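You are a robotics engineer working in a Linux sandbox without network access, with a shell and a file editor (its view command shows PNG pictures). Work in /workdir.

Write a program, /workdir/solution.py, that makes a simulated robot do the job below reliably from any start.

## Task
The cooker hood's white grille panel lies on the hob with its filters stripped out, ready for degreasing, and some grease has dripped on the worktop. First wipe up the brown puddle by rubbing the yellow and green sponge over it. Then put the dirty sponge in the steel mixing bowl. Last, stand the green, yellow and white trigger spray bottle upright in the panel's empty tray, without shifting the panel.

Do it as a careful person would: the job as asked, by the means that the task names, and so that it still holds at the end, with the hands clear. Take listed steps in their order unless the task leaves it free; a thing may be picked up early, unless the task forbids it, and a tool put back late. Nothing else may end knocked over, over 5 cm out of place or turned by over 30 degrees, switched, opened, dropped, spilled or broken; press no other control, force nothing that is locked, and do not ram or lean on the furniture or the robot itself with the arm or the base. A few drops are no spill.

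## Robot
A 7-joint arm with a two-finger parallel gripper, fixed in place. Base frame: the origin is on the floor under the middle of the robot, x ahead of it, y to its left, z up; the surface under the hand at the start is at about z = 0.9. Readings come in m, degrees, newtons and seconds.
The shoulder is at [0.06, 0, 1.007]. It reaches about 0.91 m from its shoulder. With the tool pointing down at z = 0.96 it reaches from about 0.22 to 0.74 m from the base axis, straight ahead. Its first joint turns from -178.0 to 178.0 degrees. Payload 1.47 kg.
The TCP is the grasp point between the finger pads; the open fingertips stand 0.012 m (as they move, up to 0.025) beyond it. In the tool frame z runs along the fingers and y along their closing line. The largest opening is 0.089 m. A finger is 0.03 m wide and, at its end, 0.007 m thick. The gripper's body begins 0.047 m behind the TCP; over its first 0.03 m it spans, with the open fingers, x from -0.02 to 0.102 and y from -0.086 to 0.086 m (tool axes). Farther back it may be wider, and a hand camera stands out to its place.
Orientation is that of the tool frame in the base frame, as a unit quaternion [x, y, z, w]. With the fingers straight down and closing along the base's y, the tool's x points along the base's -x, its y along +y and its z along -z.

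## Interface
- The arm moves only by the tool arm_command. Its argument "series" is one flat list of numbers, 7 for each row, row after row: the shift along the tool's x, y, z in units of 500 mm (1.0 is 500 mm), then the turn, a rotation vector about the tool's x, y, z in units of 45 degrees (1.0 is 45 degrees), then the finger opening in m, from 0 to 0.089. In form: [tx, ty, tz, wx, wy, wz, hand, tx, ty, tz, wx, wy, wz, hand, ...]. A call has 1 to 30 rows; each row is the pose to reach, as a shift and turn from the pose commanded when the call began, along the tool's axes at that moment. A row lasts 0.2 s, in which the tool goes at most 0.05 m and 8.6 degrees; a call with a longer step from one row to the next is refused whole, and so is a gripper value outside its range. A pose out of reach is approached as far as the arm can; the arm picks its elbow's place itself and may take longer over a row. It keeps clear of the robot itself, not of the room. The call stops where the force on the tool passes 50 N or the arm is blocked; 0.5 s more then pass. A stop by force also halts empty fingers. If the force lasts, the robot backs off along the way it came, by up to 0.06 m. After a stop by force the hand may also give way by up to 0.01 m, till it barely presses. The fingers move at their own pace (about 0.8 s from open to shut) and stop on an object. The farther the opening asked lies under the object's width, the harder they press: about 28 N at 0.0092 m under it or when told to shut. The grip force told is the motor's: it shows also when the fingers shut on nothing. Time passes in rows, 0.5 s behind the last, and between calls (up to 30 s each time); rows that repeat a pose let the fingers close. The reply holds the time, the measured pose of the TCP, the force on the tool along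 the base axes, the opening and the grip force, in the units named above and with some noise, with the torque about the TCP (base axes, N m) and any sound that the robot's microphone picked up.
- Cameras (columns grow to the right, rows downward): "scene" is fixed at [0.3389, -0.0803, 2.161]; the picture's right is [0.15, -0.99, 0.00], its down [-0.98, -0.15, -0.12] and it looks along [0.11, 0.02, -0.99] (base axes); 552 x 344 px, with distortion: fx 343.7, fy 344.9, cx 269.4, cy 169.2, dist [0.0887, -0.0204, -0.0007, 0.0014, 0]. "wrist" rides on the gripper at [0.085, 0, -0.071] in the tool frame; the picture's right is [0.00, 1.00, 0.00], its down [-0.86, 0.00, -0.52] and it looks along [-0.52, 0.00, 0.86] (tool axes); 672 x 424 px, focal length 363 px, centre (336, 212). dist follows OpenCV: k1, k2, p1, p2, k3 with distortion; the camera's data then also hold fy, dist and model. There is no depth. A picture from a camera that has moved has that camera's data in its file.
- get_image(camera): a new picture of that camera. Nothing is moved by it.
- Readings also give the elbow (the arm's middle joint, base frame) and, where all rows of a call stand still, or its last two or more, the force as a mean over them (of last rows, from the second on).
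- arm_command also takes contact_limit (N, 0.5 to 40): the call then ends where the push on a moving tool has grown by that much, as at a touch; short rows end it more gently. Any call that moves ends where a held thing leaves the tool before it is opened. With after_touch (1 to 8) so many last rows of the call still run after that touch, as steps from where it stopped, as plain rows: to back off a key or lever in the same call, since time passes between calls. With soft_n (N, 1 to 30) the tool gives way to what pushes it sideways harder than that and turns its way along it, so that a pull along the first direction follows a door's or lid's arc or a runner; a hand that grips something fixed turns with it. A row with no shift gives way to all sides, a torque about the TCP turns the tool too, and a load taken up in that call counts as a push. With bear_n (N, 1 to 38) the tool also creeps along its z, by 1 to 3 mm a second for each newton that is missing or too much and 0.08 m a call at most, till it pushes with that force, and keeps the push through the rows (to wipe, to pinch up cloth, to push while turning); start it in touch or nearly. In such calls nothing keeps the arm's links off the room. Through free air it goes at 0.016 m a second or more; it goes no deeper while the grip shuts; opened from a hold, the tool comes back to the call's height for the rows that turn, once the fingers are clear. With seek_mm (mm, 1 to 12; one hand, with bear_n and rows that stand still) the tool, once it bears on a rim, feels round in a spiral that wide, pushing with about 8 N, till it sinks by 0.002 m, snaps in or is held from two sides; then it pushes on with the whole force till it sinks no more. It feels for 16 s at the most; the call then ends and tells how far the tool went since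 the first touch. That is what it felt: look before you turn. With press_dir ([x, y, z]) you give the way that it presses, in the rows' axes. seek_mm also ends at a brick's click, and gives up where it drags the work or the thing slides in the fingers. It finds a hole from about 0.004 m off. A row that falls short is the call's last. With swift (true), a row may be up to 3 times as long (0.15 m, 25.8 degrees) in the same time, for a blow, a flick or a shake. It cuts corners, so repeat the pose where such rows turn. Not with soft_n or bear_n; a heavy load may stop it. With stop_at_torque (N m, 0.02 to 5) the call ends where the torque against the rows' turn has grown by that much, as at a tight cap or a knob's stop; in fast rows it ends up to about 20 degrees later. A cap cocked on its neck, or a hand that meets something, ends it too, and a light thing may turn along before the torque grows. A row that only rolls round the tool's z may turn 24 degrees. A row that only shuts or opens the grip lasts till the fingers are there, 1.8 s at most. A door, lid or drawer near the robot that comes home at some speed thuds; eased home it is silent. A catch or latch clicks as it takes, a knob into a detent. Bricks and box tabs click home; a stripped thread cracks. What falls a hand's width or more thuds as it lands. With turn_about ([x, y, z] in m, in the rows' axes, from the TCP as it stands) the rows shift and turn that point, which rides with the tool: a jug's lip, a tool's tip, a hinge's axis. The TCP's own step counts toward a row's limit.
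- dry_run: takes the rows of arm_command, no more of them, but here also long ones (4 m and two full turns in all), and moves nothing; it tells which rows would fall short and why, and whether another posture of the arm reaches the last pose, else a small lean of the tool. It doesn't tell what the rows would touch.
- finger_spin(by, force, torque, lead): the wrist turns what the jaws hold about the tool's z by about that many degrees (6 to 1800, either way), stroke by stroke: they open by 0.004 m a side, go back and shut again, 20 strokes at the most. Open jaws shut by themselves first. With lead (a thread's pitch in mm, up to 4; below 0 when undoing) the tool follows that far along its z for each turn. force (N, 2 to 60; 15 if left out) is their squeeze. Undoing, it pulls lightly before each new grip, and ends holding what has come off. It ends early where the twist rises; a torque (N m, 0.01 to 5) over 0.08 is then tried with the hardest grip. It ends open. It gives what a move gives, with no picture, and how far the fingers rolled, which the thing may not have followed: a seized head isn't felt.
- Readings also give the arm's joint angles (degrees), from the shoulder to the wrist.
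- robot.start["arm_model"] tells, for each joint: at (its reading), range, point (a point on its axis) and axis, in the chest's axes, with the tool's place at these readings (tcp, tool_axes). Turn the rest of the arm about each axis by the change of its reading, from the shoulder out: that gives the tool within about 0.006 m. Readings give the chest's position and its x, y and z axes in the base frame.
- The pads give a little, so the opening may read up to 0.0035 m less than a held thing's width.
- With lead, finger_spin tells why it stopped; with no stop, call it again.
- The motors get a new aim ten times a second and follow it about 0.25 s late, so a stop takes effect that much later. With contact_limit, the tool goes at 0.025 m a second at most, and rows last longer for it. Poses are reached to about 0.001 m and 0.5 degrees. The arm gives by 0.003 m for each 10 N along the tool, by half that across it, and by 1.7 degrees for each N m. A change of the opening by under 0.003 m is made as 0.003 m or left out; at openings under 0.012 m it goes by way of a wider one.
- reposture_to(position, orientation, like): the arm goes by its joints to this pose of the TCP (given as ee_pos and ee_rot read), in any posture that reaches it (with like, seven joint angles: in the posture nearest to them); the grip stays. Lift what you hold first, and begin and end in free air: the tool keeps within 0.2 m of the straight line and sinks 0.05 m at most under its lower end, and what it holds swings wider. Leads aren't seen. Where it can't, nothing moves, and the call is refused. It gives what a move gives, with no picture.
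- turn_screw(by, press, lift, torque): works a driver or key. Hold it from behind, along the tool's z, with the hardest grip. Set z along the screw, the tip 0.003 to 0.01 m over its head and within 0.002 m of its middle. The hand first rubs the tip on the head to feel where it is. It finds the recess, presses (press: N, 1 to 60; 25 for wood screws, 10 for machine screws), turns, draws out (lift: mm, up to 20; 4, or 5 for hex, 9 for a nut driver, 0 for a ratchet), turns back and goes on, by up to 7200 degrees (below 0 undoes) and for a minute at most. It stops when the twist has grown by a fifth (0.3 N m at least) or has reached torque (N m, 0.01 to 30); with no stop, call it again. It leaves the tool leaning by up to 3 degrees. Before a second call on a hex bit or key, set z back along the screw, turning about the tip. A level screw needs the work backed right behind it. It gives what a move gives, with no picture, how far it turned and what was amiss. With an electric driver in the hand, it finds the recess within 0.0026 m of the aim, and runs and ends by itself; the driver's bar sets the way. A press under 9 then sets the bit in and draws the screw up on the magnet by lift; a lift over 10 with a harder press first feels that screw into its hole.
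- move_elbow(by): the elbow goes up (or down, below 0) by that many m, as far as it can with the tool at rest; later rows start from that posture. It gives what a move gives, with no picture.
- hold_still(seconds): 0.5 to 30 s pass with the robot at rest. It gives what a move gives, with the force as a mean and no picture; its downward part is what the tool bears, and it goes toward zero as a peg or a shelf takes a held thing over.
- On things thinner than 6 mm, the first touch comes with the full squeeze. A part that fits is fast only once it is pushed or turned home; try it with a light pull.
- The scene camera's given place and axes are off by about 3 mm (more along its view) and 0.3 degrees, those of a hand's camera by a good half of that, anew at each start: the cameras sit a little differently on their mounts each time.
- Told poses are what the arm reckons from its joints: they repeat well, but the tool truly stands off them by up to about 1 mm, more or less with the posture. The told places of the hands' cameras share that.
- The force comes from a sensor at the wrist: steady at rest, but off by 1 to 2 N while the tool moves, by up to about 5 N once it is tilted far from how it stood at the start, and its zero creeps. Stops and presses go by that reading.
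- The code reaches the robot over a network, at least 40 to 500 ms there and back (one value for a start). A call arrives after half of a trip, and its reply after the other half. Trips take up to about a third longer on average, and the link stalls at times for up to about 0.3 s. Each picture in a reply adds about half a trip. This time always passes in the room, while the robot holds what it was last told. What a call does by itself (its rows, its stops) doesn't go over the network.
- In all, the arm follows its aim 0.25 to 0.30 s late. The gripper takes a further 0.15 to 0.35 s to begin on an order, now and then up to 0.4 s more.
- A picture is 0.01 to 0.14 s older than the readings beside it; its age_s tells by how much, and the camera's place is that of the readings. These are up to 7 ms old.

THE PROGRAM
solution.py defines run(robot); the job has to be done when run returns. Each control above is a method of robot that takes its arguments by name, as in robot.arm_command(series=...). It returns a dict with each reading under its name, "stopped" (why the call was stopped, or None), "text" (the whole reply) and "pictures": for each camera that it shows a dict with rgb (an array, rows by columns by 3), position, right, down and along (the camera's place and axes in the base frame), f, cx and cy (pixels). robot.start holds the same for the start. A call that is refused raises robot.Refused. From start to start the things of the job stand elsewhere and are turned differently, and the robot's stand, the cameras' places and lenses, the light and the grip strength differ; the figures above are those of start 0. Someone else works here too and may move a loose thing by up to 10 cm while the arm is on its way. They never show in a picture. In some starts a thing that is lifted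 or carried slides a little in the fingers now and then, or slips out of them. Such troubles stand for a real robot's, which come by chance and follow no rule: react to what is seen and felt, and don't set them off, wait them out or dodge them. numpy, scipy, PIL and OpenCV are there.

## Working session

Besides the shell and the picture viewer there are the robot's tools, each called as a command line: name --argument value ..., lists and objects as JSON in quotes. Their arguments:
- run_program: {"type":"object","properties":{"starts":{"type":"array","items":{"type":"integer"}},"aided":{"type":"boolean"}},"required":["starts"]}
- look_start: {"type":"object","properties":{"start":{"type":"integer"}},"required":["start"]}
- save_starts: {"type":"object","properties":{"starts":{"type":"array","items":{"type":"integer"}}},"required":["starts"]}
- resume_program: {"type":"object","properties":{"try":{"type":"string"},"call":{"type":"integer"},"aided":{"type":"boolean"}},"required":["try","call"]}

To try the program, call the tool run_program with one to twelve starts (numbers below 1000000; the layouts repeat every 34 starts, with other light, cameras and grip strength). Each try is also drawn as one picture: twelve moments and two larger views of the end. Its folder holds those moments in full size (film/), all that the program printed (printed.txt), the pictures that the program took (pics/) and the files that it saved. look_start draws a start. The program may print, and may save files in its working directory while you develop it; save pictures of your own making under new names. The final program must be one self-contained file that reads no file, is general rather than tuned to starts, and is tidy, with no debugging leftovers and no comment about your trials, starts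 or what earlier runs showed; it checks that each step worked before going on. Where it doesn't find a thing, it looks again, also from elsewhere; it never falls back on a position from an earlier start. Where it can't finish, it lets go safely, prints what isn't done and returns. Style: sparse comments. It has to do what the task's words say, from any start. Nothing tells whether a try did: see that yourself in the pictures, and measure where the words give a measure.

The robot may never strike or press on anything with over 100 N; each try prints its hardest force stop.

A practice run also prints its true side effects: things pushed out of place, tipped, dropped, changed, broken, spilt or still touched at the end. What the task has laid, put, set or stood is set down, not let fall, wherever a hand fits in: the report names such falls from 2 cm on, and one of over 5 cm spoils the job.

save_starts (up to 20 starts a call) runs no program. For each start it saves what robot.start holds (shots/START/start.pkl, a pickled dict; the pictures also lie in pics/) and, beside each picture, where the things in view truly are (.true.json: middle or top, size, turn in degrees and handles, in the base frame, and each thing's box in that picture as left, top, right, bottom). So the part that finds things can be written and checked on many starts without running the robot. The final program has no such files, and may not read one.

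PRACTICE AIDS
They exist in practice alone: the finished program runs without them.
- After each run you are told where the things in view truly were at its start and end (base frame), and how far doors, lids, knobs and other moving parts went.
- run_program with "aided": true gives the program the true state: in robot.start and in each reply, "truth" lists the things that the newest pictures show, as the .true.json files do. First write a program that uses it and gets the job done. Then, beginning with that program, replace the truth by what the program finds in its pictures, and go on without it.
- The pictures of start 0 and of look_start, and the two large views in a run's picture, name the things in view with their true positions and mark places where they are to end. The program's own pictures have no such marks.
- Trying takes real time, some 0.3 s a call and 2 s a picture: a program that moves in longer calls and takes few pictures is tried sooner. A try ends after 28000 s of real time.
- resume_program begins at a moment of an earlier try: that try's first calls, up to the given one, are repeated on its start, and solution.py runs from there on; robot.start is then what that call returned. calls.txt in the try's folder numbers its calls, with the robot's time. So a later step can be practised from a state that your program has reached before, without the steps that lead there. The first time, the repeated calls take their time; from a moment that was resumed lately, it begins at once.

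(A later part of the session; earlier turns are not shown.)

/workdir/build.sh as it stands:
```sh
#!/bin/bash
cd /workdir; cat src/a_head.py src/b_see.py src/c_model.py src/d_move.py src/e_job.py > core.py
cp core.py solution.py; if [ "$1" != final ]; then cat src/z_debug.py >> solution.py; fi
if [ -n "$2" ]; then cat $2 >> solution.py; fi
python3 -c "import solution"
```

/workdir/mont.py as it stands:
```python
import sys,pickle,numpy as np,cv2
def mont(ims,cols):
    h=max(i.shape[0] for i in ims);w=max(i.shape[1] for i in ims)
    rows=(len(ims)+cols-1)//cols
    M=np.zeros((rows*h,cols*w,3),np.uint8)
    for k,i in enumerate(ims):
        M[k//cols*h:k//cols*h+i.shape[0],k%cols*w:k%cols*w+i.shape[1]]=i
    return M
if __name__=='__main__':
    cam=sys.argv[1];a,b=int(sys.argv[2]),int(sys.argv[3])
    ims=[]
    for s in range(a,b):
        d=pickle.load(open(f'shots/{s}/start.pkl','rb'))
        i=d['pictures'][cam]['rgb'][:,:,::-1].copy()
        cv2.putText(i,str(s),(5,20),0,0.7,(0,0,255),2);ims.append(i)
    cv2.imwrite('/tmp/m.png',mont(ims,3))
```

```bash
cd /workdir && cat src/e_job.py src/z_debug.py
```

```text
# ---------------------------------------------------------------- the job

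def angle_between(a, b):
    return float(Rotation.from_matrix(a.T @ b).magnitude())


def box_balls(size, radius=0.008):
    ticks = [np.linspace(radius - s / 2, s / 2 - radius, n) for s, n in zip(size, (4, 3, 2))]
    return np.array([(*point, radius) for point in product(*ticks)])


class Job:
    def __init__(self, robot):
        self.robot, self.arm = robot, Arm(robot)
        self.casts = {camera: colour_cast(picture) for camera, picture in robot.start["pictures"].items()}
        self.room = self.puddle = self.held = None

    # ---- looking

    def look(self, camera):
        return View(self.robot.get_image(camera=camera)["pictures"][camera], self.casts[camera])

    def bearing(self, point):
        offset = point - self.arm.kinematics.shoulder
        return np.arctan2(offset[1], offset[0])

    def survey(self):
        """Finds the panel, the door and the bowl, swinging the raised hand about if they are hidden."""
        pictures = dict(self.robot.start["pictures"])
        for bearing in (0.0, 0.6, -0.5, 0.2, None):
            views = [View(pictures[camera], self.casts[camera]) for camera in ("scene", "wrist")]
            panel = self.room.panel if self.room else find_panel(views[0]) or find_panel(views[1])
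            if panel:
                if not self.room:
                    self.room = Room(panel)
                    self.casts = {camera: colour_cast(pictures[camera], panel) for camera in pictures}
                    views = [View(pictures[camera], self.casts[camera]) for camera in ("scene", "wrist")]
                for view in views:
                    self.note_bowl(view)
                self.room.wall = self.room.wall or find_wall(views[0], panel)
                self.room.bottle = self.room.bottle or find_bottle(views[0], self.room.floor_at)
                seen = [find_puddle(view, panel, self.room.bowl) for view in views] + [self.puddle]
                self.puddle = max((p for p in seen if p is not None), key=len, default=None)
                if self.room.bowl is not None and self.puddle is not None:
                    return
            if bearing is not None:
                self.swing_round(bearing)
                pictures = {camera: self.robot.get_image(camera=camera)["pictures"][camera] for camera in pictures}
        raise Trouble("the panel, the bowl or the puddle was not found")

    def swing_round(self, bearing):
        pose = at_height(0.42 * heading(bearing), 1.25), tool_axes(bearing, 0.9)
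        q = self.arm.kinematics.postures(pose, self.arm.joints)
        like = q[np.argmax(self.arm.kinematics.ease(q) - 0.2 * np.abs(q - self.arm.joints).max(1))]
        self.arm.reposture(pose, like)

    def note_bowl(self, view):
        bowl = find_bowl(view, self.room.panel)
        if bowl is not None:
            self.room.bowl = bowl
        return bowl is not None

    def view_from_above(self, point, distance=0.3):
        """Points the hand's camera at a place and takes a picture."""
        for dip, aside, extra in product((1.0, 0.7, 0.45), (0, 0.5, -0.5), (0, 0.08)):
            rotation = tool_axes(self.bearing(point) + aside, dip)
            sight = rotation @ unit((-0.38, 0, 0.92))
            pose = point - sight * (distance + extra) - rotation @ CAMERA, rotation
            if self.arm.hand_gap([pose], self.room)[0] > 0.03 and self.arm.merit([pose], self.room) > 0.3:
                self.arm.go_to([pose], self.room)
                return self.look("wrist")
        return None

    def search(self, find, hint):
        """Looks for a thing from overhead, then with the hand's camera all over the worktop."""
        found = find(self.look("scene"), self.room.floor_at)
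        places = [] if hint is None else [hint]
        places += [self.room.panel.world((x, y, TOP)) for x, y in
                   ((-0.33, 0.3), (-0.33, -0.05), (-0.1, -0.46), (-0.33, -0.42), (-0.05, 0), (-0.3, 0.55), (0, 0.38))]
        if hint is not None:
            places.sort(key=lambda place: flat_distance(place, hint))
        for place in places:
            if found:
                break
            view = self.view_from_above(place, 0.38)
            found = view and (find(view, self.room.floor_at) or find(self.look("scene"), self.room.floor_at))
        return found

    # ---- the sponge

    def holds_sponge(self):
        state = self.arm.state
        if self.held is not None and state["gripper_force"] < 2.5:
            self.let_go(OPEN)
        return self.held is not None

    def let_go(self, opening):
        self.arm.grip(opening)
        self.held, self.arm.load = None, np.zeros((0, 4))

    def sponge_grasp(self, sponge):
        """A grasp from straight above with room for the hand: hover pose, grasp pose, opening."""
        floor = sponge.centre[2] - sponge.size[2] / 2
        here, options = self.arm.pose[1], []
        in_bowl = self.in_bowl(sponge.centre)
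        for spare, flip in product((0.026, 0.014), (0, np.pi)):
            opening = sponge.size[1] + spare
            rotation = pointing_down(sponge.yaw + flip)
            grasp = at_height(sponge.centre, floor + sponge.size[2] + 0.001), rotation
            route = [shifted(grasp, (0.15 if in_bowl else 0.075) * UP), grasp]
            gap = self.arm.hand_gap(route, self.room, opening, ignore=("worktop",)).min()
            merit = self.arm.merit(route, self.room) if gap > 0.008 else 0
            if merit > 0.25:
                options.append((merit + min(gap, 0.02) * 20 + spare * 10 - 0.1 * angle_between(here, rotation),
                                route, opening))
        return max(options, key=lambda option: option[0])[1:] if options else None

    def in_bowl(self, point):
        return flat_distance(point, self.room.bowl) < BOWL_R - 0.04

    def open_worktop(self, point, margin):
        """Whether the worktop is bare for this far round a point."""
        x, y, _ = self.room.panel.local(point)
        gap = self.room.gap(np.array([[*at_height(point, TOP + 0.005), 0]]), ignore=("worktop",))
        return x > margin - 0.49 and gap > margin and flat_distance(point, self.room.bowl) > BOWL_R + margin

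    def drag_sponge(self, sponge):
        """Slides a sponge that is too far off or hemmed in to an open place, with closed fingertips."""
        room, shoulder = self.room, self.arm.kinematics.shoulder
        top = sponge.centre + UP * sponge.size[2] / 2
        places = [room.panel.world((x, y, top[2])) for x in np.arange(-0.4, -0.25, 0.02)
                  for y in np.arange(-0.5, 0.5, 0.02)]
        places = [p for p in places if self.open_worktop(p, 0.085) and 0.3 < flat_distance(p, shoulder) < 0.61
                  and flat_distance(p, top) > 0.03]
        places.sort(key=lambda p: flat_distance(p, top) + 0.5 * max(0, 0.11 - flat_distance(p, self.puddle.mean(0))))
        body = box_balls(sponge.size)
        for place in places[:40:4]:
            slide = [(p + (0, 0, 0.012 - sponge.size[2] / 2), turn(UP, sponge.yaw)) for p in (top, place)]
            gaps = room.gap(placed(body, along(slide, 0.01)), ignore=("worktop",))
            if gaps.min() < min(gaps[0], 0.005) - 0.003:
                continue
            for dip, aside in product((1.4, 1.15, 0.9, 0.7, 0.5), (0, 0.6, -0.6, 1.3, -1.3, 2.2, -2.2)):
                rotation = tool_axes(self.bearing(top) + aside, dip)
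                edge = rotation @ (-0.008, 0, finger_tip(0.004))
                route = [(p - edge, rotation) for p in (top + 0.04 * UP, top - 0.006 * UP, place - 0.006 * UP)]
                if self.arm.hand_gap(route, room, 0.004).min() > 0.01 and self.arm.merit(route, room) > 0.2:
                    self.arm.grip(0.004)
                    self.arm.go_to(route, room)
                    self.arm.follow(shifted(route[1], -0.008 * UP), step=0.01, contact_limit=4)
                    z = self.arm.pose[0][2]
                    if abs(z - route[1][0][2]) < 0.016:
                        self.arm.follow(raised(route[2], z), step=0.012, bear_n=5, press_dir=(-rotation[2]).tolist())
                    self.arm.follow(shifted(self.arm.pose, 0.06 * UP))
                    return place
        raise Trouble("the sponge lies where the hand cannot take it")

    def pick_sponge(self):
        arm, sponge, hint = self.arm, None, None
        for _ in range(10):
            self.note_bowl(self.look("scene"))
            sponge = sponge or self.search(find_sponge, hint)
            if not sponge:
                raise Trouble("the sponge was not found")
            hint, grasp = sponge.centre, self.sponge_grasp(sponge)
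            if grasp:
                arm.opening = grasp[1]
                arm.go_to(grasp[0], self.room)
                view = self.look("wrist")
            else:
                view = self.view_from_above(sponge.centre, 0.25)
            seen = view and find_sponge(view, self.room.floor_at)
            if not seen or flat_distance(seen.centre, sponge.centre) > 0.025:
                sponge = seen
                continue
            sponge, grasp = None, self.sponge_grasp(seen)
            if not grasp:
                hint = self.drag_sponge(seen)
            elif self.take_sponge(seen, *grasp):
                return
        raise Trouble("the sponge could not be picked up")

    def take_sponge(self, sponge, route, opening):
        arm, (hover, grasp) = self.arm, route
        arm.opening = opening
        near = shifted(grasp, 0.03 * UP)
        arm.go_to([hover, grasp], self.room)
        arm.follow(near)
        if arm.follow(grasp, contact_limit=4):
            arm.grip(0.66 * sponge.size[1])
            arm.follow(near)
            if arm.state["gripper_force"] > 4:
                self.held = sponge.size
                arm.load = box_balls(sponge.size) + (0, 0, 0.003 + sponge.size[2] / 2, 0)
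                return True
            arm.follow(grasp, contact_limit=3)
            arm.grip(opening)
        arm.follow(hover)
        return False

    # ---- wiping

    def grease_left(self):
        """Looks past the held sponge at the puddle's place and gives the points that are still brown."""
        middle, here = self.puddle.mean(0), self.arm.pose
        poses = []
        for azimuth, side in product(np.radians(np.arange(0, 360, 15)), (-1, 1)):
            rotation = pointing_down(azimuth)
            pose = at_height(middle + rotation @ (0.01, 0.16 * side, 0), TOP + 0.19), rotation
            if self.open_worktop(pose[0], 0.06):
                poses.append(pose)
        poses.sort(key=lambda pose: angle_between(here[1], pose[1]) + 2 * flat_distance(here[0], pose[0]))
        pose = next((pose for pose in poses if self.arm.merit([pose], self.room) > 0.5), None)
        if pose is None:
            raise Trouble("the puddle cannot be inspected")
        self.arm.go_to([pose], self.room)
        return find_grease(self.look("wrist"), self.puddle, self.room) if self.holds_sponge() else None

    def rub_plan(self, grease):
        """Lanes over the grease, to and fro, at the turn of the hand that covers most of it."""
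        length, width, height = self.held
        z, here, plans = TOP + height + 0.003, self.arm.pose[1], []
        for azimuth in self.room.panel.yaw + np.radians(np.arange(0, 360, 15)):
            axes, rotation = turn(UP, azimuth), pointing_down(azimuth)
            local = grease @ axes
            low, high = local.min(0), local.max(0)
            inset = min(0.12 * width, (high[1] - low[1]) / 2)
            count = int(np.ceil((high[1] - low[1] - 2 * inset) / (0.36 * width))) + 1
            lanes, covered, travel = [], np.zeros(len(grease), bool), 0
            for y in np.linspace(low[1] + inset, high[1] - inset, count):
                xs = np.arange(low[0] - 0.025, high[0] + 0.03, 0.005)
                poses = [(axes @ (x, y, z), rotation) for x in xs]
                balls = placed(np.vstack([hand_balls(self.arm.opening), self.arm.load]), poses)
                free = np.flatnonzero(self.room.gap(balls, ignore=("worktop",)) > 0.014)
                if len(free) > 3 and np.ptp(free) < len(free):
                    lanes.append((poses[free[0]], poses[free[-1]]))
                    travel += len(free) / len(xs) / count
                    covered |= ((np.abs(local[:, 1] - y) < 0.35 * width) & (local[:, 0] > xs[free[0]] - 0.35 * length)
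                                & (local[:, 0] < xs[free[-1]] + 0.35 * length))
            route = [pose for a, b in lanes for pose in (b, a, b)]
            if route and self.arm.hand_gap(route, self.room, ignore=("worktop",)).min() > 0.01:
                plans.append((5 * covered.mean() + travel - 0.05 * angle_between(here, rotation), route))
        for _, route in sorted(plans, key=lambda plan: -plan[0]):
            if self.arm.merit([shifted(route[0], 0.04 * UP)] + route, self.room) > 0.3:
                return route
        raise Trouble("the puddle cannot be reached")

    def rub(self, grease):
        arm = self.arm
        self.note_bowl(self.look("scene"))
        route = self.rub_plan(grease)
        arm.go_to([shifted(route[0], 0.03 * UP)] + route, self.room)
        if not self.holds_sponge():
            return
        arm.follow(shifted(route[0], -0.01 * UP), step=0.01, contact_limit=3)
        for first in range(1, len(route), 3):
            if not self.holds_sponge() or arm.pose[0][2] > route[0][0][2] + 0.028:
                break
            strokes = [raised(pose, arm.pose[0][2]) for pose in route[first:first + 3]]
            if not arm.follow(*strokes, step=0.016, bear_n=5):
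                break
        arm.follow(shifted(arm.pose, 0.04 * UP))

    def wipe(self):
        grease, rubs = None, 0
        for _ in range(14):
            if not self.holds_sponge():
                self.pick_sponge()
            grease = self.grease_left()
            if grease is None:
                continue
            if not len(grease):
                if rubs:
                    return
                grease = self.puddle
            if rubs == 6:
                break
            self.puddle = np.vstack([self.puddle, grease]) if rubs else grease
            self.rub(grease)
            rubs += 1
        raise Trouble("some grease is left")

    # ---- the bowl

    def bowl_route(self):
        here, routes = self.arm.pose[1], []
        for azimuth in np.radians(np.arange(0, 360, 20)):
            low = at_height(self.room.bowl - 0.018 * heading(azimuth), BOWL_FLOOR + self.held[2]), pointing_down(azimuth)
            routes.append([raised(low, BOWL_RIM + self.held[2] + 0.03), low])
        for route in sorted(routes, key=lambda route: angle_between(here, route[0][1])):
            if self.arm.hand_gap(route, self.room, ignore=("bowl", "worktop")).min() > 0.02 \
                    and self.arm.merit(route, self.room) > 0.5:
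                return route
        raise Trouble("the bowl is out of reach")

    def sponge_is_in_bowl(self):
        view = self.look("wrist")
        self.note_bowl(view)
        grid = plane(self.room.bowl, BOWL_FLOOR + 0.03, 0.09, 0.003)
        inside = np.linalg.norm(grid[..., :2] - self.room.bowl[:2], axis=2) < 0.09
        return view.sample(view.scourer | view.foam, grid)[inside].sum() * 0.003 ** 2 > 0.0012

    def put_sponge_in_bowl(self):
        arm = self.arm
        for _ in range(6):
            if not self.holds_sponge():
                self.pick_sponge()
            self.note_bowl(self.look("scene"))
            aimed, (above, low) = self.room.bowl, self.bowl_route()
            arm.go_to([above, low], self.room)
            if not self.holds_sponge():
                continue
            self.note_bowl(self.look("scene"))
            if flat_distance(aimed, self.room.bowl) > 0.012:
                continue
            arm.follow(shifted(low, -0.008 * UP), contact_limit=2.5)
            if self.holds_sponge() and arm.pose[0][2] > low[0][2] + 0.025:
                arm.follow(above)
                self.grease_left()
                continue
            self.let_go(0.075)
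            arm.follow(raised(above, BOWL_RIM + 0.15))
            if self.sponge_is_in_bowl():
                return
        raise Trouble("the sponge is not in the bowl")

    # ---- the bottle

    def tray_route(self, grasp, foot, room):
        """From a grasp of the standing bottle: up, over to the tray, down and back."""
        hold = grasp[0] - foot
        azimuth = np.arctan2(grasp[1][1, 2], grasp[1][0, 2])
        skew = (azimuth - self.bearing(foot) + np.pi) % (2 * np.pi) - np.pi
        for short, share in product((0, 0.04, 0.08), (0.5, 1, 0)):
            spot = room.panel.centre - short * heading(self.bearing(room.panel.centre))
            swing = turn(UP, self.bearing(spot) + share * skew - azimuth)
            stood = spot + swing @ hold, swing @ grasp[1]
            high = TRAY_RIM + 0.035 + hold[2]
            back = shifted(stood, 0.02 * UP - 0.1 * unit(at_height(stood[1][:, 2], 0)))
            yield [raised(grasp, high), raised(stood, high), stood, back]

    def bottle_grasp(self, bottle):
        """The side grasp with the most room: route from a look to the tray, and the opening."""
        room, options = replace(self.room, bottle=bottle), []
        for aside, dip, opening in product(np.radians(np.arange(-70, 71, 10)), np.radians((14, 20, 26, 32)), (OPEN, 0.077)):
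            azimuth = self.bearing(bottle.foot) + aside
            grasp = bottle.foot + 0.142 * UP - 0.008 * heading(azimuth), tool_axes(azimuth, dip)
            route = [shifted(grasp, 0.05 * UP - 0.12 * heading(azimuth)),
                     shifted(grasp, 0.01 * UP - 0.05 * heading(azimuth)), grasp]
            gap = self.arm.hand_gap(route, room, opening, ignore=("bottle", "head")).min()
            if gap > 0.004:
                options.append((min(gap, 0.025) / 0.025 + 15 * (opening - OPEN) - 0.2 * abs(aside) - 0.8 * dip,
                                route, opening))
        best = None
        for score, route, opening in sorted(options, key=lambda option: -option[0]):
            if best and score + 0.7 < best[0]:
                break
            if self.arm.merit(route, room) <= 0:
                continue
            for onward in self.tray_route(route[-1], bottle.foot, room):
                merit = self.arm.merit(route + onward, replace(room, bottle=None))
                if merit > 0 and (not best or score + min(merit, 0.7) > best[0]):
                    best = score + min(merit, 0.7), route + onward, opening
                if merit > 0.4:
                    break
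        if not best:
            raise Trouble("the bottle stands where the hand cannot take it")
        return best[1:]

    def bottle_is_in_tray(self, bottle):
        x, y, _ = self.room.panel.local(bottle.foot)
        return bottle.upright and bottle.foot[2] > TOP + 0.03 and abs(x) < 0.14 and abs(y) < 0.22

    def see_bottle(self):
        view = self.look("wrist")
        self.room.wall = find_wall(view, self.room.panel) or self.room.wall
        return find_bottle(view, self.room.floor_at)

    def carry_bottle(self, route, opening):
        arm, (_, near, grasp, lifted, over, stood, back) = self.arm, route
        if not arm.follow(near, grasp, contact_limit=3):
            arm.follow(near, route[0])
            return None
        arm.grip(0.04)
        if 0.048 < arm.state["gripper_width"] < 0.064:
            if arm.follow(lifted, over, step=0.02):
                arm.follow(shifted(stood, -0.006 * UP), step=0.01, contact_limit=3)
        else:
            back = route[0]
        arm.grip(OPEN)
        arm.follow(back, step=0.02)
        return self.see_bottle()

    def stand_bottle_in_tray(self):
        arm, room, bottle = self.arm, self.room, None
        hint = room.bottle.foot if room.bottle else room.panel.world((-0.1, -0.46, TOP))
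        for _ in range(10):
            self.note_bowl(self.look("scene"))
            bottle = room.bottle = bottle or self.search(find_bottle, hint)
            if not bottle:
                raise Trouble("the bottle was not found")
            hint = bottle.foot
            if self.bottle_is_in_tray(bottle):
                return
            if not bottle.upright:
                raise Trouble("the bottle lies")
            route, opening = self.bottle_grasp(bottle)
            arm.opening = opening
            arm.go_to(route, replace(room, bottle=bottle))
            seen = self.see_bottle()
            if seen and seen.upright and flat_distance(seen.foot, bottle.foot) < 0.02:
                shift = seen.foot - bottle.foot
                route[:4] = [shifted(pose, shift) for pose in route[:4]]
                seen = self.carry_bottle(route, opening)
            bottle = seen
        raise Trouble("the bottle does not stand in the tray")


def run(robot):
    job = Job(robot)
    job.survey()
    job.wipe()
    job.put_sponge_in_bowl()
    job.stand_bottle_in_tray()


import time as _time, traceback as _tb
_run = run
class _Spy:
    def __init__(s, r):
        s.r = r; s.start = r.start; s.Refused = r.Refused; s.t = _time.process_time(); s.n = 0
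    def __getattr__(s, name):
        f = getattr(s.r, name)
        def g(**kw):
            dt = _time.process_time() - s.t; s.n += 1
            who = '>'.join(x.name for x in _tb.extract_stack()[:-1] if x.name not in ('run', '_run', '<module>', 'follow', 'look'))[-70:]
            try: l = f(**kw)
            except s.Refused as e:
                s.log.append(f'{s.n} REFUSED {name} {e}'); raise
            o = {k: v for k, v in kw.items() if k not in ('series', 'position', 'orientation', 'like', 'press_dir')}
            if 'ee_pos' in l:
                x = {k: v for k, v in l.items() if k not in s.start and k not in ('truth', 'pictures', 'mean force') and 'allow' not in k and 'stopped' not in k}
                s.log.append(f"{s.n} t{l['time_s']} c{dt:.1f} {name[:5]} {who.split('>')[-1]} n{len(kw.get('series', [])) // 7} {o or ''} p{np.round(l['ee_pos'], 3).tolist()} F{l['contact_force']} w{l['gripper_width']} g{l['gripper_force']} q{np.round(l['joint angles']).astype(int).tolist()} {(l['stopped'] or '')[:110]} {x or ''}".replace(', ', ','))
            else: s.log.append(f"{s.n} c{dt:.1f} img {kw.get('camera')} {who.split('>')[-1]}")
            s.t = _time.process_time()
            return l
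        return g
def _wrap(name):
    f = globals()[name]
    def g(*a, **k):
        r = f(*a, **k)
        with np.printoptions(precision=3, suppress=True):
            _Spy.log.append(f'      {name} -> ' + (f'{len(r)} pts' if isinstance(r, np.ndarray) and r.ndim == 2 else str(r).replace('array', '').replace('np.float64', '').replace('np.float32', '')))
        return r
    globals()[name] = g
for _n in [k for k in list(globals()) if k.startswith('find_')]: _wrap(_n)
def run(robot):
    _Spy.log = []
    try: _run(_Spy(robot))
    except Exception:
        _Spy.log.append(_tb.format_exc()); print('EXC', _tb.format_exc()[-200:])
    open('log.txt', 'w').write('\n'.join(_Spy.log) + '\n')
```

```bash
cd /workdir && ./build.sh && ls runs | tail -3
```

```text
007_start9
008_start9
009_start0
```

run_program --starts '[2,7,25,30]'

```text
start 2: the program ran to its end; ended at 109 s after 53 calls; force stops 0; side effects: none; picture: runs/010_start2/film.png
truly, at the start (base frame, m): sponge middle [0.495, 0.661, 0.916]; steel mixing bowl middle [0.46, 0.07, 0.962], turned -90.0 degrees; degreaser spray bottle middle [0.749, -0.302, 1.019], turned -78.0 degrees; grille panel tray top [0.81, 0.25, 0.947], turned -90.0 degrees
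truly, at the end (base frame, m): steel mixing bowl middle [0.46, 0.07, 0.962], turned -90.0 degrees; degreaser spray bottle middle [0.793, 0.25, 1.067], turned -21.0 degrees; spray trigger middle [0.77, 0.259, 1.153], turned to -0.0 degrees (shut 0.0, open 20.0); small burner cap middle [0.735, 0.172, 0.924], turned -90.0 degrees; hood grille panel middle [0.832, 0.25, 0.998], turned -90.0 degrees; large burner cap middle [0.735, 0.385, 0.924], turned -90.0 degrees; right pan support middle [0.849, 0.167, 0.925], turned -90.0 degrees; left pan support middle [0.85, 0.384, 0.925], turned -90.0 degrees; front right knob middle [0.743, -0.012, 0.92], turned to 0.0 degrees (shut 0.0, open 170.0); medium burner cap middle [0.96, 0.172, 0.924], turned -90.0 degrees; back left knob middle [0.821, -0.012, 0.92], turned to 0.0 degrees (shut 0.0, open 170.0); medium burner cap middle [0.96, 0.385, 0.924], turned -90.0 degrees; back right knob middle [0.899, -0.012, 0.92], turned to 0.0 degrees (shut 0.0, open 170.0); left slide bolt middle [1.039, 0.006, 1.038], slid to 0.0 (shut 0.0, open 0.012); right slide bolt middle [1.039, 0.494, 1.038], slid to 0.0 (shut 0.0, open 0.012)
truly, parts that move: oven mode dial turns from 0 (shut) to 270 (open) degrees: 0 at the start, 0 to 0 on the way, 0 at the end; top drawer unit drawer slides from 0 (shut) to 475 (open) mm: 0 at the start, 0 to 0 on the way, 0 at the end; second drawer unit drawer slides from 0 (shut) to 475 (open) mm: 0 at the start, 0 to 0 on the way, 0 at the end; oven temperature dial turns from 0 (shut) to 260 (open) degrees: 0 at the start, 0 to 0 on the way, 0 at the end; spray trigger turns from 0 (shut) to 20 (open) degrees: -0 at the start, -0 to -0 on the way, -0 at the end; kitchen door turns from 0 (shut)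 to 90 (open) degrees: 90 at the start, 90 to 90 on the way, 90 at the end; front right knob turns from 0 (shut) to 170 (open) degrees: 0 at the start, 0 to 0 on the way, 0 at the end; back left knob turns from 0 (shut) to 170 (open) degrees: 0 at the start, 0 to 0 on the way, 0 at the end

start 7: the program ran to its end; ended at 96 s after 52 calls; force stops 0; side effects: none; picture: runs/010_start7/film.png
truly, at the start (base frame, m): sponge middle [0.567, 0.092, 0.917]; steel mixing bowl middle [0.437, -0.157, 0.962], turned 98.0 degrees; degreaser spray bottle middle [0.67, -0.554, 1.019], turned -152.0 degrees; grille panel tray top [0.81, 0.0, 0.947], turned -90.0 degrees
truly, at the end (base frame, m): sponge middle [0.428, -0.163, 0.923]; steel mixing bowl middle [0.437, -0.157, 0.962], turned 98.0 degrees; degreaser spray bottle middle [0.807, 0.006, 1.067], turned -104.0 degrees; spray trigger middle [0.813, 0.029, 1.153], turned to -0.0 degrees (shut 0.0, open 20.0); small burner cap middle [0.735, -0.078, 0.924], turned -90.0 degrees; hood grille panel middle [0.832, 0.0, 0.998], turned -90.0 degrees; large burner cap middle [0.735, 0.135, 0.924], turned -90.0 degrees; right pan support middle [0.848, -0.083, 0.925], turned -90.0 degrees; left pan support middle [0.85, 0.134, 0.925], turned -90.0 degrees; medium burner cap middle [0.96, -0.078, 0.924], turned -90.0 degrees; front right knob middle [0.743, -0.262, 0.92], turned to 0.0 degrees (shut 0.0, open 170.0); medium burner cap middle [0.96, 0.135, 0.924], turned -90.0 degrees; back left knob middle [0.821, -0.262, 0.92], turned to 0.0 degrees (shut 0.0, open 170.0); back right knob middle [0.899, -0.262, 0.92], turned to 0.0 degrees (shut 0.0, open 170.0); right slide bolt middle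 [1.039, 0.244, 1.038], slid to 0.0 (shut 0.0, open 0.012); left slide bolt middle [1.039, -0.244, 1.038], slid to 0.0 (shut 0.0, open 0.012)
truly, parts that move: oven mode dial turns from 0 (shut) to 270 (open) degrees: 0 at the start, 0 to 0 on the way, 0 at the end; oven temperature dial turns from 0 (shut) to 260 (open) degrees: 0 at the start, 0 to 0 on the way, 0 at the end; front left knob turns from 0 (shut) to 170 (open) degrees: 0 at the start, 0 to 0 on the way, 0 at the end; top drawer unit drawer slides from 0 (shut) to 475 (open) mm: 0 at the start, 0 to 0 on the way, 0 at the end; kitchen door turns from 0 (shut) to 90 (open) degrees: 90 at the start, 90 to 90 on the way, 90 at the end; spray trigger turns from 0 (shut) to 20 (open) degrees: -0 at the start, -0 to -0 on the way, -0 at the end; left slide bolt slides from 0 (shut) to 12 (open) mm: 0 at the start, 0 to 0 on the way, 0 at the end; right slide bolt slides from 0 (shut) to 12 (open) mm: -0 at the start, -0 to -0 on the way, 0 at the end

start 25: the program ran to its end; ended at 106 s after 83 calls; force stops 0; side effects: none; picture: runs/010_start25/film.png
truly, at the start (base frame, m): sponge middle [0.783, 0.079, 0.916]; steel mixing bowl middle [0.309, -0.216, 0.962], turned -43.0 degrees; degreaser spray bottle middle [0.437, -0.669, 1.019], turned 126.0 degrees; grille panel tray top [0.82, -0.254, 0.947], turned -135.0 degrees
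truly, at the end (base frame, m): sponge middle [0.292, -0.21, 0.926]; steel mixing bowl middle [0.309, -0.216, 0.962], turned -43.0 degrees; degreaser spray bottle middle [0.437, -0.669, 1.019], turned 126.0 degrees; grille panel tray top [0.82, -0.254, 0.947], turned -135.0 degrees; oven temperature dial middle [0.317, -0.032, 0.806], turned to 0.0 degrees (shut 0.0, open 260.0); front left knob middle [0.533, -0.337, 0.92], turned to 0.0 degrees (shut 0.0, open 170.0)
truly, parts that move: oven mode dial turns from 0 (shut) to 270 (open) degrees: 0 at the start, 0 to 0 on the way, 0 at the end; top drawer unit drawer slides from 0 (shut) to 475 (open) mm: 0 at the start, 0 to 0 on the way, 0 at the end; oven temperature dial turns from 0 (shut) to 260 (open) degrees: 0 at the start, 0 to 0 on the way, 0 at the end; front left knob turns from 0 (shut) to 170 (open) degrees: 0 at the start, 0 to 0 on the way, 0 at the end; front right knob turns from 0 (shut) to 170 (open) degrees: 0 at the start, 0 to 0 on the way, 0 at the end; back left knob turns from 0 (shut) to 170 (open) degrees: 0 at the start, 0 to 0 on the way, 0 at the end
EXC   self.pick_sponge()
    ~~~~~~~~~~~~~~~~^^
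  File "solution.py", line 900, in pick_sponge
    raise Trouble("the sponge could not be picked up")
<run_path>.Trouble: the sponge could not be picked up

start 30: the program ran to its end; ended at 115 s after 51 calls; force stops 0; side effects: none; picture: runs/010_start30/film.png
truly, at the start (base frame, m): sponge middle [0.405, 0.415, 0.916]; steel mixing bowl middle [0.385, -0.143, 0.962], turned -10.0 degrees; degreaser spray bottle middle [0.755, -0.385, 1.019], turned 170.0 degrees; grille panel tray top [0.76, 0.0, 0.947], turned -90.0 degrees
truly, at the end (base frame, m): sponge middle [0.401, -0.153, 0.927]; steel mixing bowl middle [0.385, -0.143, 0.962], turned -10.0 degrees; degreaser spray bottle middle [0.761, -0.005, 1.067], turned -167.0 degrees; small burner cap middle [0.685, -0.078, 0.924], turned -90.0 degrees; hood grille panel middle [0.782, 0.0, 0.998], turned -90.0 degrees; large burner cap middle [0.685, 0.135, 0.924], turned -90.0 degrees; right pan support middle [0.798, -0.083, 0.925], turned -90.0 degrees; left pan support middle [0.8, 0.134, 0.925], turned -90.0 degrees; medium burner cap middle [0.91, -0.078, 0.924], turned -90.0 degrees; front right knob middle [0.693, -0.262, 0.92], turned to 0.0 degrees (shut 0.0, open 170.0); medium burner cap middle [0.91, 0.135, 0.924], turned -90.0 degrees; back left knob middle [0.771, -0.262, 0.92], turned to 0.0 degrees (shut 0.0, open 170.0); back right knob middle [0.849, -0.262, 0.92], turned to 0.0 degrees (shut 0.0, open 170.0); right slide bolt middle [0.989, 0.244, 1.038], slid to 0.0 (shut 0.0, open 0.012); left slide bolt middle [0.989, -0.244, 1.038], slid to -0.0 (shut 0.0, open 0.012)
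truly, parts that move: top drawer unit drawer slides from 0 (shut) to 475 (open) mm: 0 at the start, 0 to 0 on the way, 0 at the end; oven mode dial turns from 0 (shut) to 270 (open) degrees: 0 at the start, 0 to 0 on the way, 0 at the end; second drawer unit drawer slides from 0 (shut) to 475 (open) mm: 0 at the start, 0 to 0 on the way, 0 at the end; oven temperature dial turns from 0 (shut) to 260 (open) degrees: 0 at the start, 0 to 0 on the way, 0 at the end; oven door turns from 0 (shut) to 88 (open) degrees: -0 at the start, -0 to -0 on the way, -0 at the end; front left knob turns from 0 (shut) to 170 (open) degrees: 0 at the start, 0 to 0 on the way, 0 at the end; front right knob turns from 0 (shut) to 170 (open) degrees: 0 at the start, 0 to 0 on the way, 0 at the end; back left knob turns from 0 (shut) to 170 (open) degrees: 0 at the start, 0 to 0 on the way, 0 at the end
```

```bash
cd /workdir && cut -c1-260 runs/010_start25/log.txt
```

```text
      find_panel -> Panel(centre=([ 0.819, -0.256,  0.947]), yaw=(-0.7846124406914611))
      find_bowl -> [ 0.309 -0.216  0.9  ]
      find_bowl -> None
      find_wall -> -0.6240000000000002
      find_bottle -> Bottle(foot=([ 0.433, -0.665,  0.9  ]), axis=([0., 0., 1.]), fit=(0.7800068530162021))
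      find_puddle -> 588 pts
      find_puddle -> 649 pts
1 c0.4 img scene pick_sponge
      find_bowl -> [ 0.309 -0.216  0.9  ]
2 c0.0 img scene search
      find_sponge -> Sponge(centre=([0.787, 0.079, 0.915]), yaw=(0.33777466487014307), size=([0.09 , 0.06 , 0.031]), fit=(0.936401613980469))
3 t6.1 c0.1 arm_c go_to n23  p[0.71,0.071,1.055] F[-0.2,0.1,0.3] w0.089 g0.1 q[64,26,-68,99,38,42,-23]  
4 c0.0 img wrist view_from_above
      find_sponge -> Sponge(centre=([0.784, 0.08 , 0.915]), yaw=(0.3690120976186736), size=([0.09 , 0.06 , 0.031]), fit=(0.8498404679041585))
5 t8.5 c0.3 arm_c grip n1  p[0.71,0.071,1.055] F[-0.2,-0.1,0.2] w0.0032 g0.1 q[64,26,-68,99,38,42,-23]  
6 t10.0 c0.0 arm_c go_to n4  p[0.782,0.08,0.997] F[-0.2,-0.1,-0.2] w0.0032 g0.0 q[39,45,-53,72,44,57,-21]  
7 t13.0 c0.0 arm_c drag_sponge n6 {'contact_limit': 4} p[0.782,0.08,0.954] F[-0.7,0.2,3.0] w0.0 g2.1 q[41,47,-52,76,47,51,-23] stopped in row 6: the force on the tool changed by as much as was asked; the commanded pose now lies on the ro 
8 t16.2 c0.0 arm_c drag_sponge n13 {'bear_n': 5} p[0.647,0.138,0.951] F[1.6,-0.7,4.7] w0.0 g2.5 q[75,26,-66,113,35,35,-16]  
9 t17.5 c0.0 arm_c drag_sponge n3  p[0.646,0.139,1.008] F[-0.3,0.0,-0.2] w0.0032 g0.1 q[79,23,-73,108,28,43,-11]  
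10 c0.0 img scene pick_sponge
      find_bowl -> [ 0.309 -0.216  0.9  ]
11 c0.1 img scene search
      find_sponge -> None
12 t20.7 c0.2 repos reposture n0  p[0.55,0.117,1.199] F[0.0,0.0,-0.2] w0.0032 g0.0 q[50,-20,-29,109,-15,57,11]  
13 c0.0 img wrist view_from_above
      find_sponge -> Sponge(centre=([0.649, 0.134, 0.915]), yaw=(0.29749147118216906), size=([0.09 , 0.06 , 0.031]), fit=(0.9093065691771338))
14 t23.9 c0.1 arm_c go_to n7  p[0.65,0.131,1.009] F[-0.2,-0.3,0.3] w0.0861 g0.2 q[37,30,-35,75,16,80,-14]  
15 c0.0 img wrist pick_sponge
      find_sponge -> Sponge(centre=([0.65 , 0.135, 0.915]), yaw=(0.32731002867861586), size=([0.09 , 0.06 , 0.031]), fit=(0.8646002033496064))
16 t25.3 c0.2 arm_c go_to n2  p[0.651,0.135,1.006] F[-0.1,-0.5,-0.2] w0.0861 g0.0 q[36,30,-34,74,17,80,-15]  
17 t26.5 c0.0 arm_c take_sponge n3  p[0.65,0.135,0.962] F[0.0,0.0,-0.3] w0.0861 g0.1 q[39,32,-36,81,18,74,-17]  
18 t28.4 c0.0 arm_c take_sponge n1 {'contact_limit': 4} p[0.65,0.135,0.932] F[-0.1,-0.1,-0.1] w0.0861 g0.0 q[39,32,-35,85,19,69,-17]  
19 t30.1 c0.0 arm_c grip n1  p[0.651,0.134,0.936] F[-0.2,-0.1,3.7] w0.0422 g9.1 q[39,32,-35,84,19,69,-17]  
20 t31.2 c0.0 arm_c take_sponge n2  p[0.65,0.135,0.959] F[-0.4,0.0,-0.2] w0.0419 g8.6 q[39,31,-35,81,18,73,-16]  
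21 t33.7 c0.1 arm_c go_to n8  p[0.585,-0.087,1.09] F[-0.3,-0.4,0.1] w0.0416 g8.0 q[33,17,-52,82,14,88,12]  
22 c0.0 img wrist grease_left
      find_grease -> 1268 pts
23 c0.0 img scene rub
      find_bowl -> [ 0.309 -0.216  0.9  ]
24 t37.5 c0.8 arm_c go_to n9  p[0.731,0.056,0.964] F[-0.4,0.2,0.0] w0.0419 g7.3 q[18,49,-30,50,22,86,-34]  
25 t39.6 c0.0 arm_c rub n4 {'contact_limit': 3} p[0.732,0.056,0.939] F[-0.5,-0.2,1.4] w0.0419 g8.7 q[20,49,-29,55,22,81,-34] stopped in row 4: the force on the tool changed by as much as was asked; the commanded pose now lies on the ro 
26 t44.2 c0.0 arm_c rub n20 {'bear_n': 5} p[0.722,0.069,0.934] F[0.8,-1.8,4.1] w0.0422 g9.5 q[21,46,-27,60,19,78,-33]  
27 t48.9 c0.0 arm_c rub n20 {'bear_n': 5} p[0.713,0.088,0.934] F[0.9,-1.8,4.9] w0.0422 g8.7 q[22,43,-25,63,17,77,-31]  
28 t53.6 c0.0 arm_c rub n20 {'bear_n': 5} p[0.704,0.104,0.934] F[0.6,-2.0,5.0] w0.0422 g8.6 q[24,41,-23,67,16,75,-28]  
29 t58.2 c0.0 arm_c rub n20 {'bear_n': 5} p[0.695,0.119,0.934] F[0.8,-1.9,4.6] w0.0422 g9.1 q[24,39,-21,70,14,74,-26]  
30 t62.5 c0.0 arm_c rub n18 {'bear_n': 5} p[0.693,0.12,0.933] F[-2.3,-1.3,5.3] w0.0422 g9.7 q[23,39,-20,70,13,74,-26]  
31 t63.8 c0.0 arm_c rub n3  p[0.694,0.122,0.971] F[-0.3,-0.3,-0.1] w0.0419 g7.6 q[22,39,-19,64,12,80,-25]  
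32 t66.3 c0.1 arm_c go_to n9  p[0.581,-0.099,1.09] F[-0.2,-0.1,-0.2] w0.0419 g7.9 q[18,13,-34,83,8,87,14]  
33 c0.0 img wrist grease_left
      find_grease -> 0 pts
34 c0.0 img scene put_sponge_in_bowl
      find_bowl -> [ 0.309 -0.216  0.9  ]
35 t69.4 c0.1 arm_c go_to n9  p[0.292,-0.208,1.086] F[-0.3,0.0,-0.1] w0.0419 g7.8 q[11,-43,-34,126,-23,92,4]  
36 c0.0 img scene put_sponge_in_bowl
      find_bowl -> [ 0.31  -0.215  0.9  ]
37 t76.4 c0.0 arm_c put_sponge_in_bowl n4 {'contact_limit': 2.5} p[0.293,-0.21,0.943] F[0.6,-0.4,1.4] w0.0419 g8.3 q[8,-42,-44,147,-30,69,5] stopped in row 4: the force on the tool changed by as much as was asked; the commanded pose now lies on the ro 
38 t77.9 c0.0 arm_c grip n1  p[0.292,-0.21,0.943] F[-0.3,-0.3,-0.2] w0.0752 g0.0 q[8,-42,-44,147,-30,69,5]  
39 t79.9 c0.0 arm_c put_sponge_in_bowl n7  p[0.291,-0.21,1.175] F[-0.3,-0.2,-0.1] w0.0752 g0.0 q[12,-37,-32,108,-19,104,1]  
40 c0.0 img wrist sponge_is_in_bowl
      find_bowl -> [ 0.311 -0.216  0.9  ]
41 c0.0 img scene pick_sponge
      find_bowl -> [ 0.309 -0.215  0.9  ]
42 c0.0 img scene search
      find_sponge -> None
43 t84.3 c0.1 arm_c go_to n15  p[0.7,0.164,1.168] F[-0.5,0.0,0.1] w0.0749 g0.2 q[29,14,-17,81,6,54,-3]  
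44 c0.0 img wrist view_from_above
      find_sponge -> None
45 c0.0 img scene search
      find_sponge -> Sponge(centre=([ 0.275, -0.204,  0.915]), yaw=(2.8059800025346595), size=([0.09 , 0.06 , 0.031]), fit=(0.7073281257967056))
46 t89.1 c0.2 repos reposture n0  p[0.207,-0.14,1.134] F[-0.5,-0.5,0.1] w0.0752 g0.1 q[4,-52,-8,130,152,-77,-139]  
47 c0.0 img wrist view_from_above
      find_sponge -> None
48 c0.0 img scene pick_sponge
      find_bowl -> [ 0.309 -0.216  0.9  ]
49 c0.1 img scene search
      find_sponge -> Sponge(centre=([ 0.276, -0.205,  0.915]), yaw=(2.862162240507936), size=([0.09 , 0.06 , 0.031]), fit=(0.7489895541968422))
50 t91.0 c0.1 arm_c go_to n2  p[0.21,-0.141,1.135] F[-0.5,-0.5,-0.3] w0.0752 g0.0 q[5,-52,-9,130,152,-77,-139]  
51 c0.0 img wrist view_from_above
      find_sponge -> None
52 c0.0 img scene pick_sponge
      find_bowl -> [ 0.309 -0.216  0.9  ]
53 c0.1 img scene search
      find_sponge -> Sponge(centre=([ 0.275, -0.205,  0.915]), yaw=(2.842685656901772), size=([0.09 , 0.06 , 0.031]), fit=(0.7582054490619227))
54 t92.9 c0.1 arm_c go_to n2  p[0.208,-0.142,1.135] F[-0.3,-0.2,0.1] w0.0752 g0.0 q[4,-52,-9,130,152,-77,-139]  
55 c0.0 img wrist view_from_above
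      find_sponge -> None
56 c0.0 img scene pick_sponge
      find_bowl -> [ 0.309 -0.216  0.9  ]
57 c0.1 img scene search
      find_sponge -> Sponge(centre=([ 0.275, -0.205,  0.915]), yaw=(2.8384686496598333), size=([0.09 , 0.06 , 0.031]), fit=(0.7597823810923242))
58 t94.8 c0.1 arm_c go_to n2  p[0.208,-0.142,1.135] F[-0.3,-0.1,0.1] w0.0752 g0.1 q[4,-52,-9,130,152,-77,-139]  
59 c0.0 img wrist view_from_above
      find_sponge -> None
60 c0.0 img scene pick_sponge
      find_bowl -> [ 0.309 -0.216  0.9  ]
61 c0.1 img scene search
      find_sponge -> Sponge(centre=([ 0.275, -0.205,  0.915]), yaw=(2.8399830552532497), size=([0.09 , 0.06 , 0.031]), fit=(0.7514477526261574))
62 t96.7 c0.1 arm_c go_to n2  p[0.208,-0.14,1.135] F[-0.4,-0.3,0.0] w0.0752 g0.1 q[4,-52,-9,130,152,-77,-138]  
63 c0.0 img wrist view_from_above
      find_sponge -> None
64 c0.0 img scene pick_sponge
      find_bowl -> [ 0.309 -0.216  0.9  ]
65 c0.1 img scene search
      find_sponge -> Sponge(centre=([ 0.274, -0.204,  0.915]), yaw=(2.7958499637253014), size=([0.09 , 0.06 , 0.031]), fit=(0.7489469682740181))
66 t98.5 c0.1 arm_c go_to n2  p[0.208,-0.14,1.135] F[-0.4,-0.4,0.1] w0.0752 g0.1 q[4,-52,-8,130,152,-77,-138]  
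67 c0.0 img wrist view_from_above
      find_sponge -> None
68 c0.0 img scene pick_sponge
      find_bowl -> [ 0.309 -0.216  0.9  ]
69 c0.1 img scene search
      find_sponge -> Sponge(centre=([ 0.274, -0.205,  0.915]), yaw=(2.816556680833336), size=([0.09 , 0.06 , 0.031]), fit=(0.7560900280263876))
70 t100.3 c0.1 arm_c go_to n2  p[0.207,-0.142,1.135] F[-0.4,-0.4,0.1] w0.0752 g0.1 q[4,-52,-9,130,151,-77,-139]  
71 c0.0 img wrist view_from_above
      find_sponge -> None
72 c0.0 img scene pick_sponge
      find_bowl -> [ 0.309 -0.216  0.9  ]
73 c0.1 img scene search
      find_sponge -> Sponge(centre=([ 0.275, -0.205,  0.915]), yaw=(2.8674207658026383), size=([0.09 , 0.06 , 0.031]), fit=(0.7488708218869281))
74 t102.1 c0.1 arm_c go_to n2  p[0.209,-0.142,1.134] F[-0.4,-0.2,0.1] w0.0752 g0.0 q[5,-52,-9,130,152,-77,-139]  
75 c0.0 img wrist view_from_above
      find_sponge -> None
76 c0.0 img scene pick_sponge
      find_bowl -> [ 0.309 -0.216  0.9  ]
77 c0.1 img scene search
      find_sponge -> Sponge(centre=([ 0.275, -0.205,  0.915]), yaw=(2.856960667964825), size=([0.09 , 0.06 , 0.031]), fit=(0.7774693004212558))
78 t104.0 c0.1 arm_c go_to n2  p[0.209,-0.142,1.135] F[-0.3,-0.5,-0.1] w0.0752 g0.0 q[5,-52,-9,130,151,-77,-138]  
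79 c0.0 img wrist view_from_above
      find_sponge -> None
80 c0.0 img scene pick_sponge
      find_bowl -> [ 0.309 -0.216  0.9  ]
81 c0.1 img scene search
      find_sponge -> Sponge(centre=([ 0.274, -0.205,  0.915]), yaw=(2.8157009378164606), size=([0.09 , 0.06 , 0.031]), fit=(0.7545659437310813))
82 t105.9 c0.1 arm_c go_to n2  p[0.208,-0.142,1.135] F[-0.2,-0.5,0.0] w0.0752 g0.0 q[4,-52,-8,130,151,-77,-138]  
83 c0.0 img wrist view_from_above
      find_sponge -> None
Traceback (most recent call last):
  File "solution.py", line 1178, in run
    try: _run(_Spy(robot))
         ~~~~^^^^^^^^^^^^^
  File "solution.py", line 1142, in run
    job.put_sponge_in_bowl()
    ~~~~~~~~~~~~~~~~~~~~~~^^
  File "solution.py", line 1026, in put_sponge_in_bowl
    self.pick_sponge()
    ~~~~~~~~~~~~~~~~^^
  File "solution.py", line 900, in pick_sponge
    raise Trouble("the sponge could not be picked up")
<run_path>.Trouble: the sponge could not be picked up
```

View /workdir/runs/010_start25/film.png

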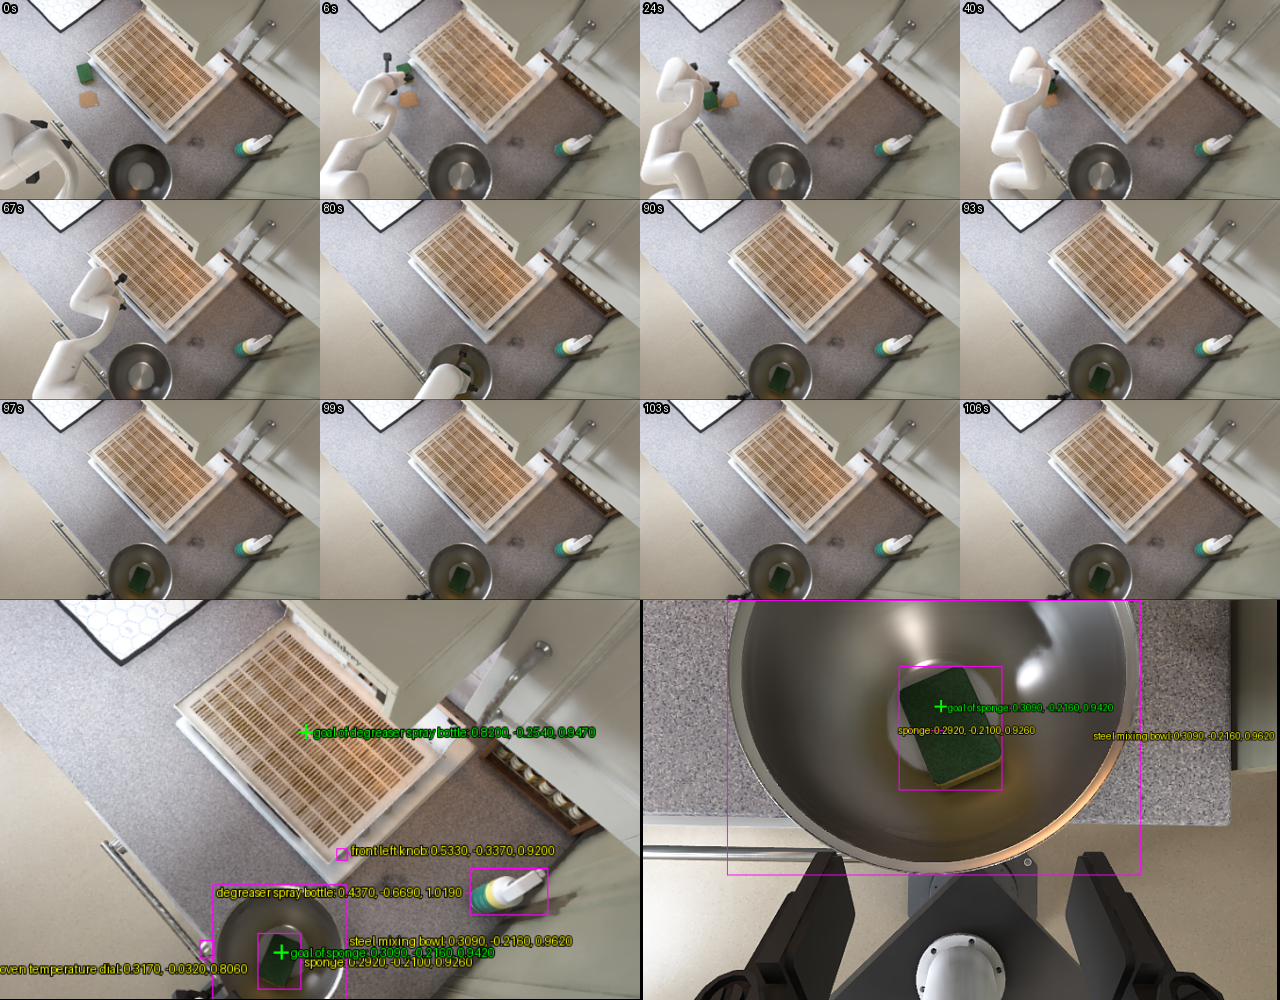

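```bash
cd /workdir && ls runs/010_start25/pics | head -40 | tr '\n' ' '; cat vis.py mm.py
```

```text
000_scene.json 000_scene.png 000_wrist.json 000_wrist.png 001_scene.json 001_scene.png 002_scene.json 002_scene.png 005_wrist.json 005_wrist.png 012_scene.json 012_scene.png 013_scene.json 013_scene.png 015_wrist.json 015_wrist.png 018_wrist.json 018_wrist.png 026_wrist.json 026_wrist.png 027_scene.json 027_scene.png 041_wrist.json 041_wrist.png 042_scene.json 042_scene.png 044_scene.json 044_scene.png 049_wrist.json 049_wrist.png 050_scene.json 050_scene.png 051_scene.json 051_scene.png 053_wrist.json 053_wrist.png 054_scene.json 054_scene.png 056_wrist.json 056_wrist.png import numpy as np, cv2, json, pickle
def load(png):
    c=json.load(open(png[:-4]+'.json'));c['rgb']=cv2.imread(png)[:,:,::-1].copy()
    for k in('position','right','down','along'):c[k]=np.array(c[k])
    return c
def project(c,P):
    d=np.asarray(P,float)-c['position']
    z=d@c['along'];z=np.where(z>1e-3,z,np.nan)
    x=d@c['right']/z;y=d@c['down']/z
    if 'dist' in c:
        k1,k2,p1,p2,k3=c['dist'];r=x*x+y*y;g=1+r*(k1+r*(k2+r*k3))
        x,y=x*g+2*p1*x*y+p2*(r+2*x*x),y*g+p1*(r+2*y*y)+2*p2*x*y
    return np.stack([c['cx']+c['f']*x,c['cy']+c.get('fy',c['f'])*y],-1)
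def warp(c,o,ex,ey,nx,ny):
    P=np.array(o)+np.arange(nx)[None,:,None]*np.array(ex)+np.arange(ny)[:,None,None]*np.array(ey)
    uv=np.nan_to_num(project(c,P),nan=-99).astype(np.float32)
    return cv2.remap(c['rgb'],uv[...,0]-.5,uv[...,1]-.5,cv2.INTER_LINEAR)
def truth(s):
    t={}
    for c in('scene','wrist'):
        for x in json.load(open(f'/workdir/shots/{s}/pics/000_{c}.true.json'))['things']:t[x['name']]=x
    return t
def start(s):return pickle.load(open(f'/workdir/shots/{s}/start.pkl','rb'))
import sys,cv2
from mont import mont
cols=int(sys.argv[1])
ims=[]
for f in sys.argv[2:]:
    i=cv2.imread(f);cv2.putText(i,f.split('/')[-1][:-4],(5,15),0,0.5,(0,0,255),1);ims.append(i)
cv2.imwrite('/tmp/m.png',mont(ims,cols))
```

```bash
cd /workdir && python3 mm.py 2 runs/010_start25/pics/049_wrist.png runs/010_start25/pics/056_wrist.png && python3 - <<'E'
import cv2,numpy as np
for f,pts in (('049',[(336,330),(336,380),(336,300)]),('056',[(320,130),(300,100),(340,160)])):
    i=cv2.imread(f'runs/010_start25/pics/{f}_wrist.png')[:,:,::-1]
    for x,y in pts: print(f,x,y,i[y-5:y+5,x-5:x+5].mean((0,1)).round(1),i[y-5:y+5,x-5:x+5].std((0,1)).round(1))
E
```

```text
049 336 330 [117.1 100.2  82.6] [1.4 1.5 1.4]
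049 336 380 [108.4  91.4  74.1] [1.2 1.2 1.4]
049 336 300 [50.7 46.1 44. ] [1.  1.  1.1]
056 320 130 [21.7 34.8 17.3] [1.7 2.1 1.6]
056 300 100 [18.1 30.5 14.3] [1.5 1.8 1.5]
056 340 160 [26.2 42.  22.2] [1.9 2.4 2.1]
```

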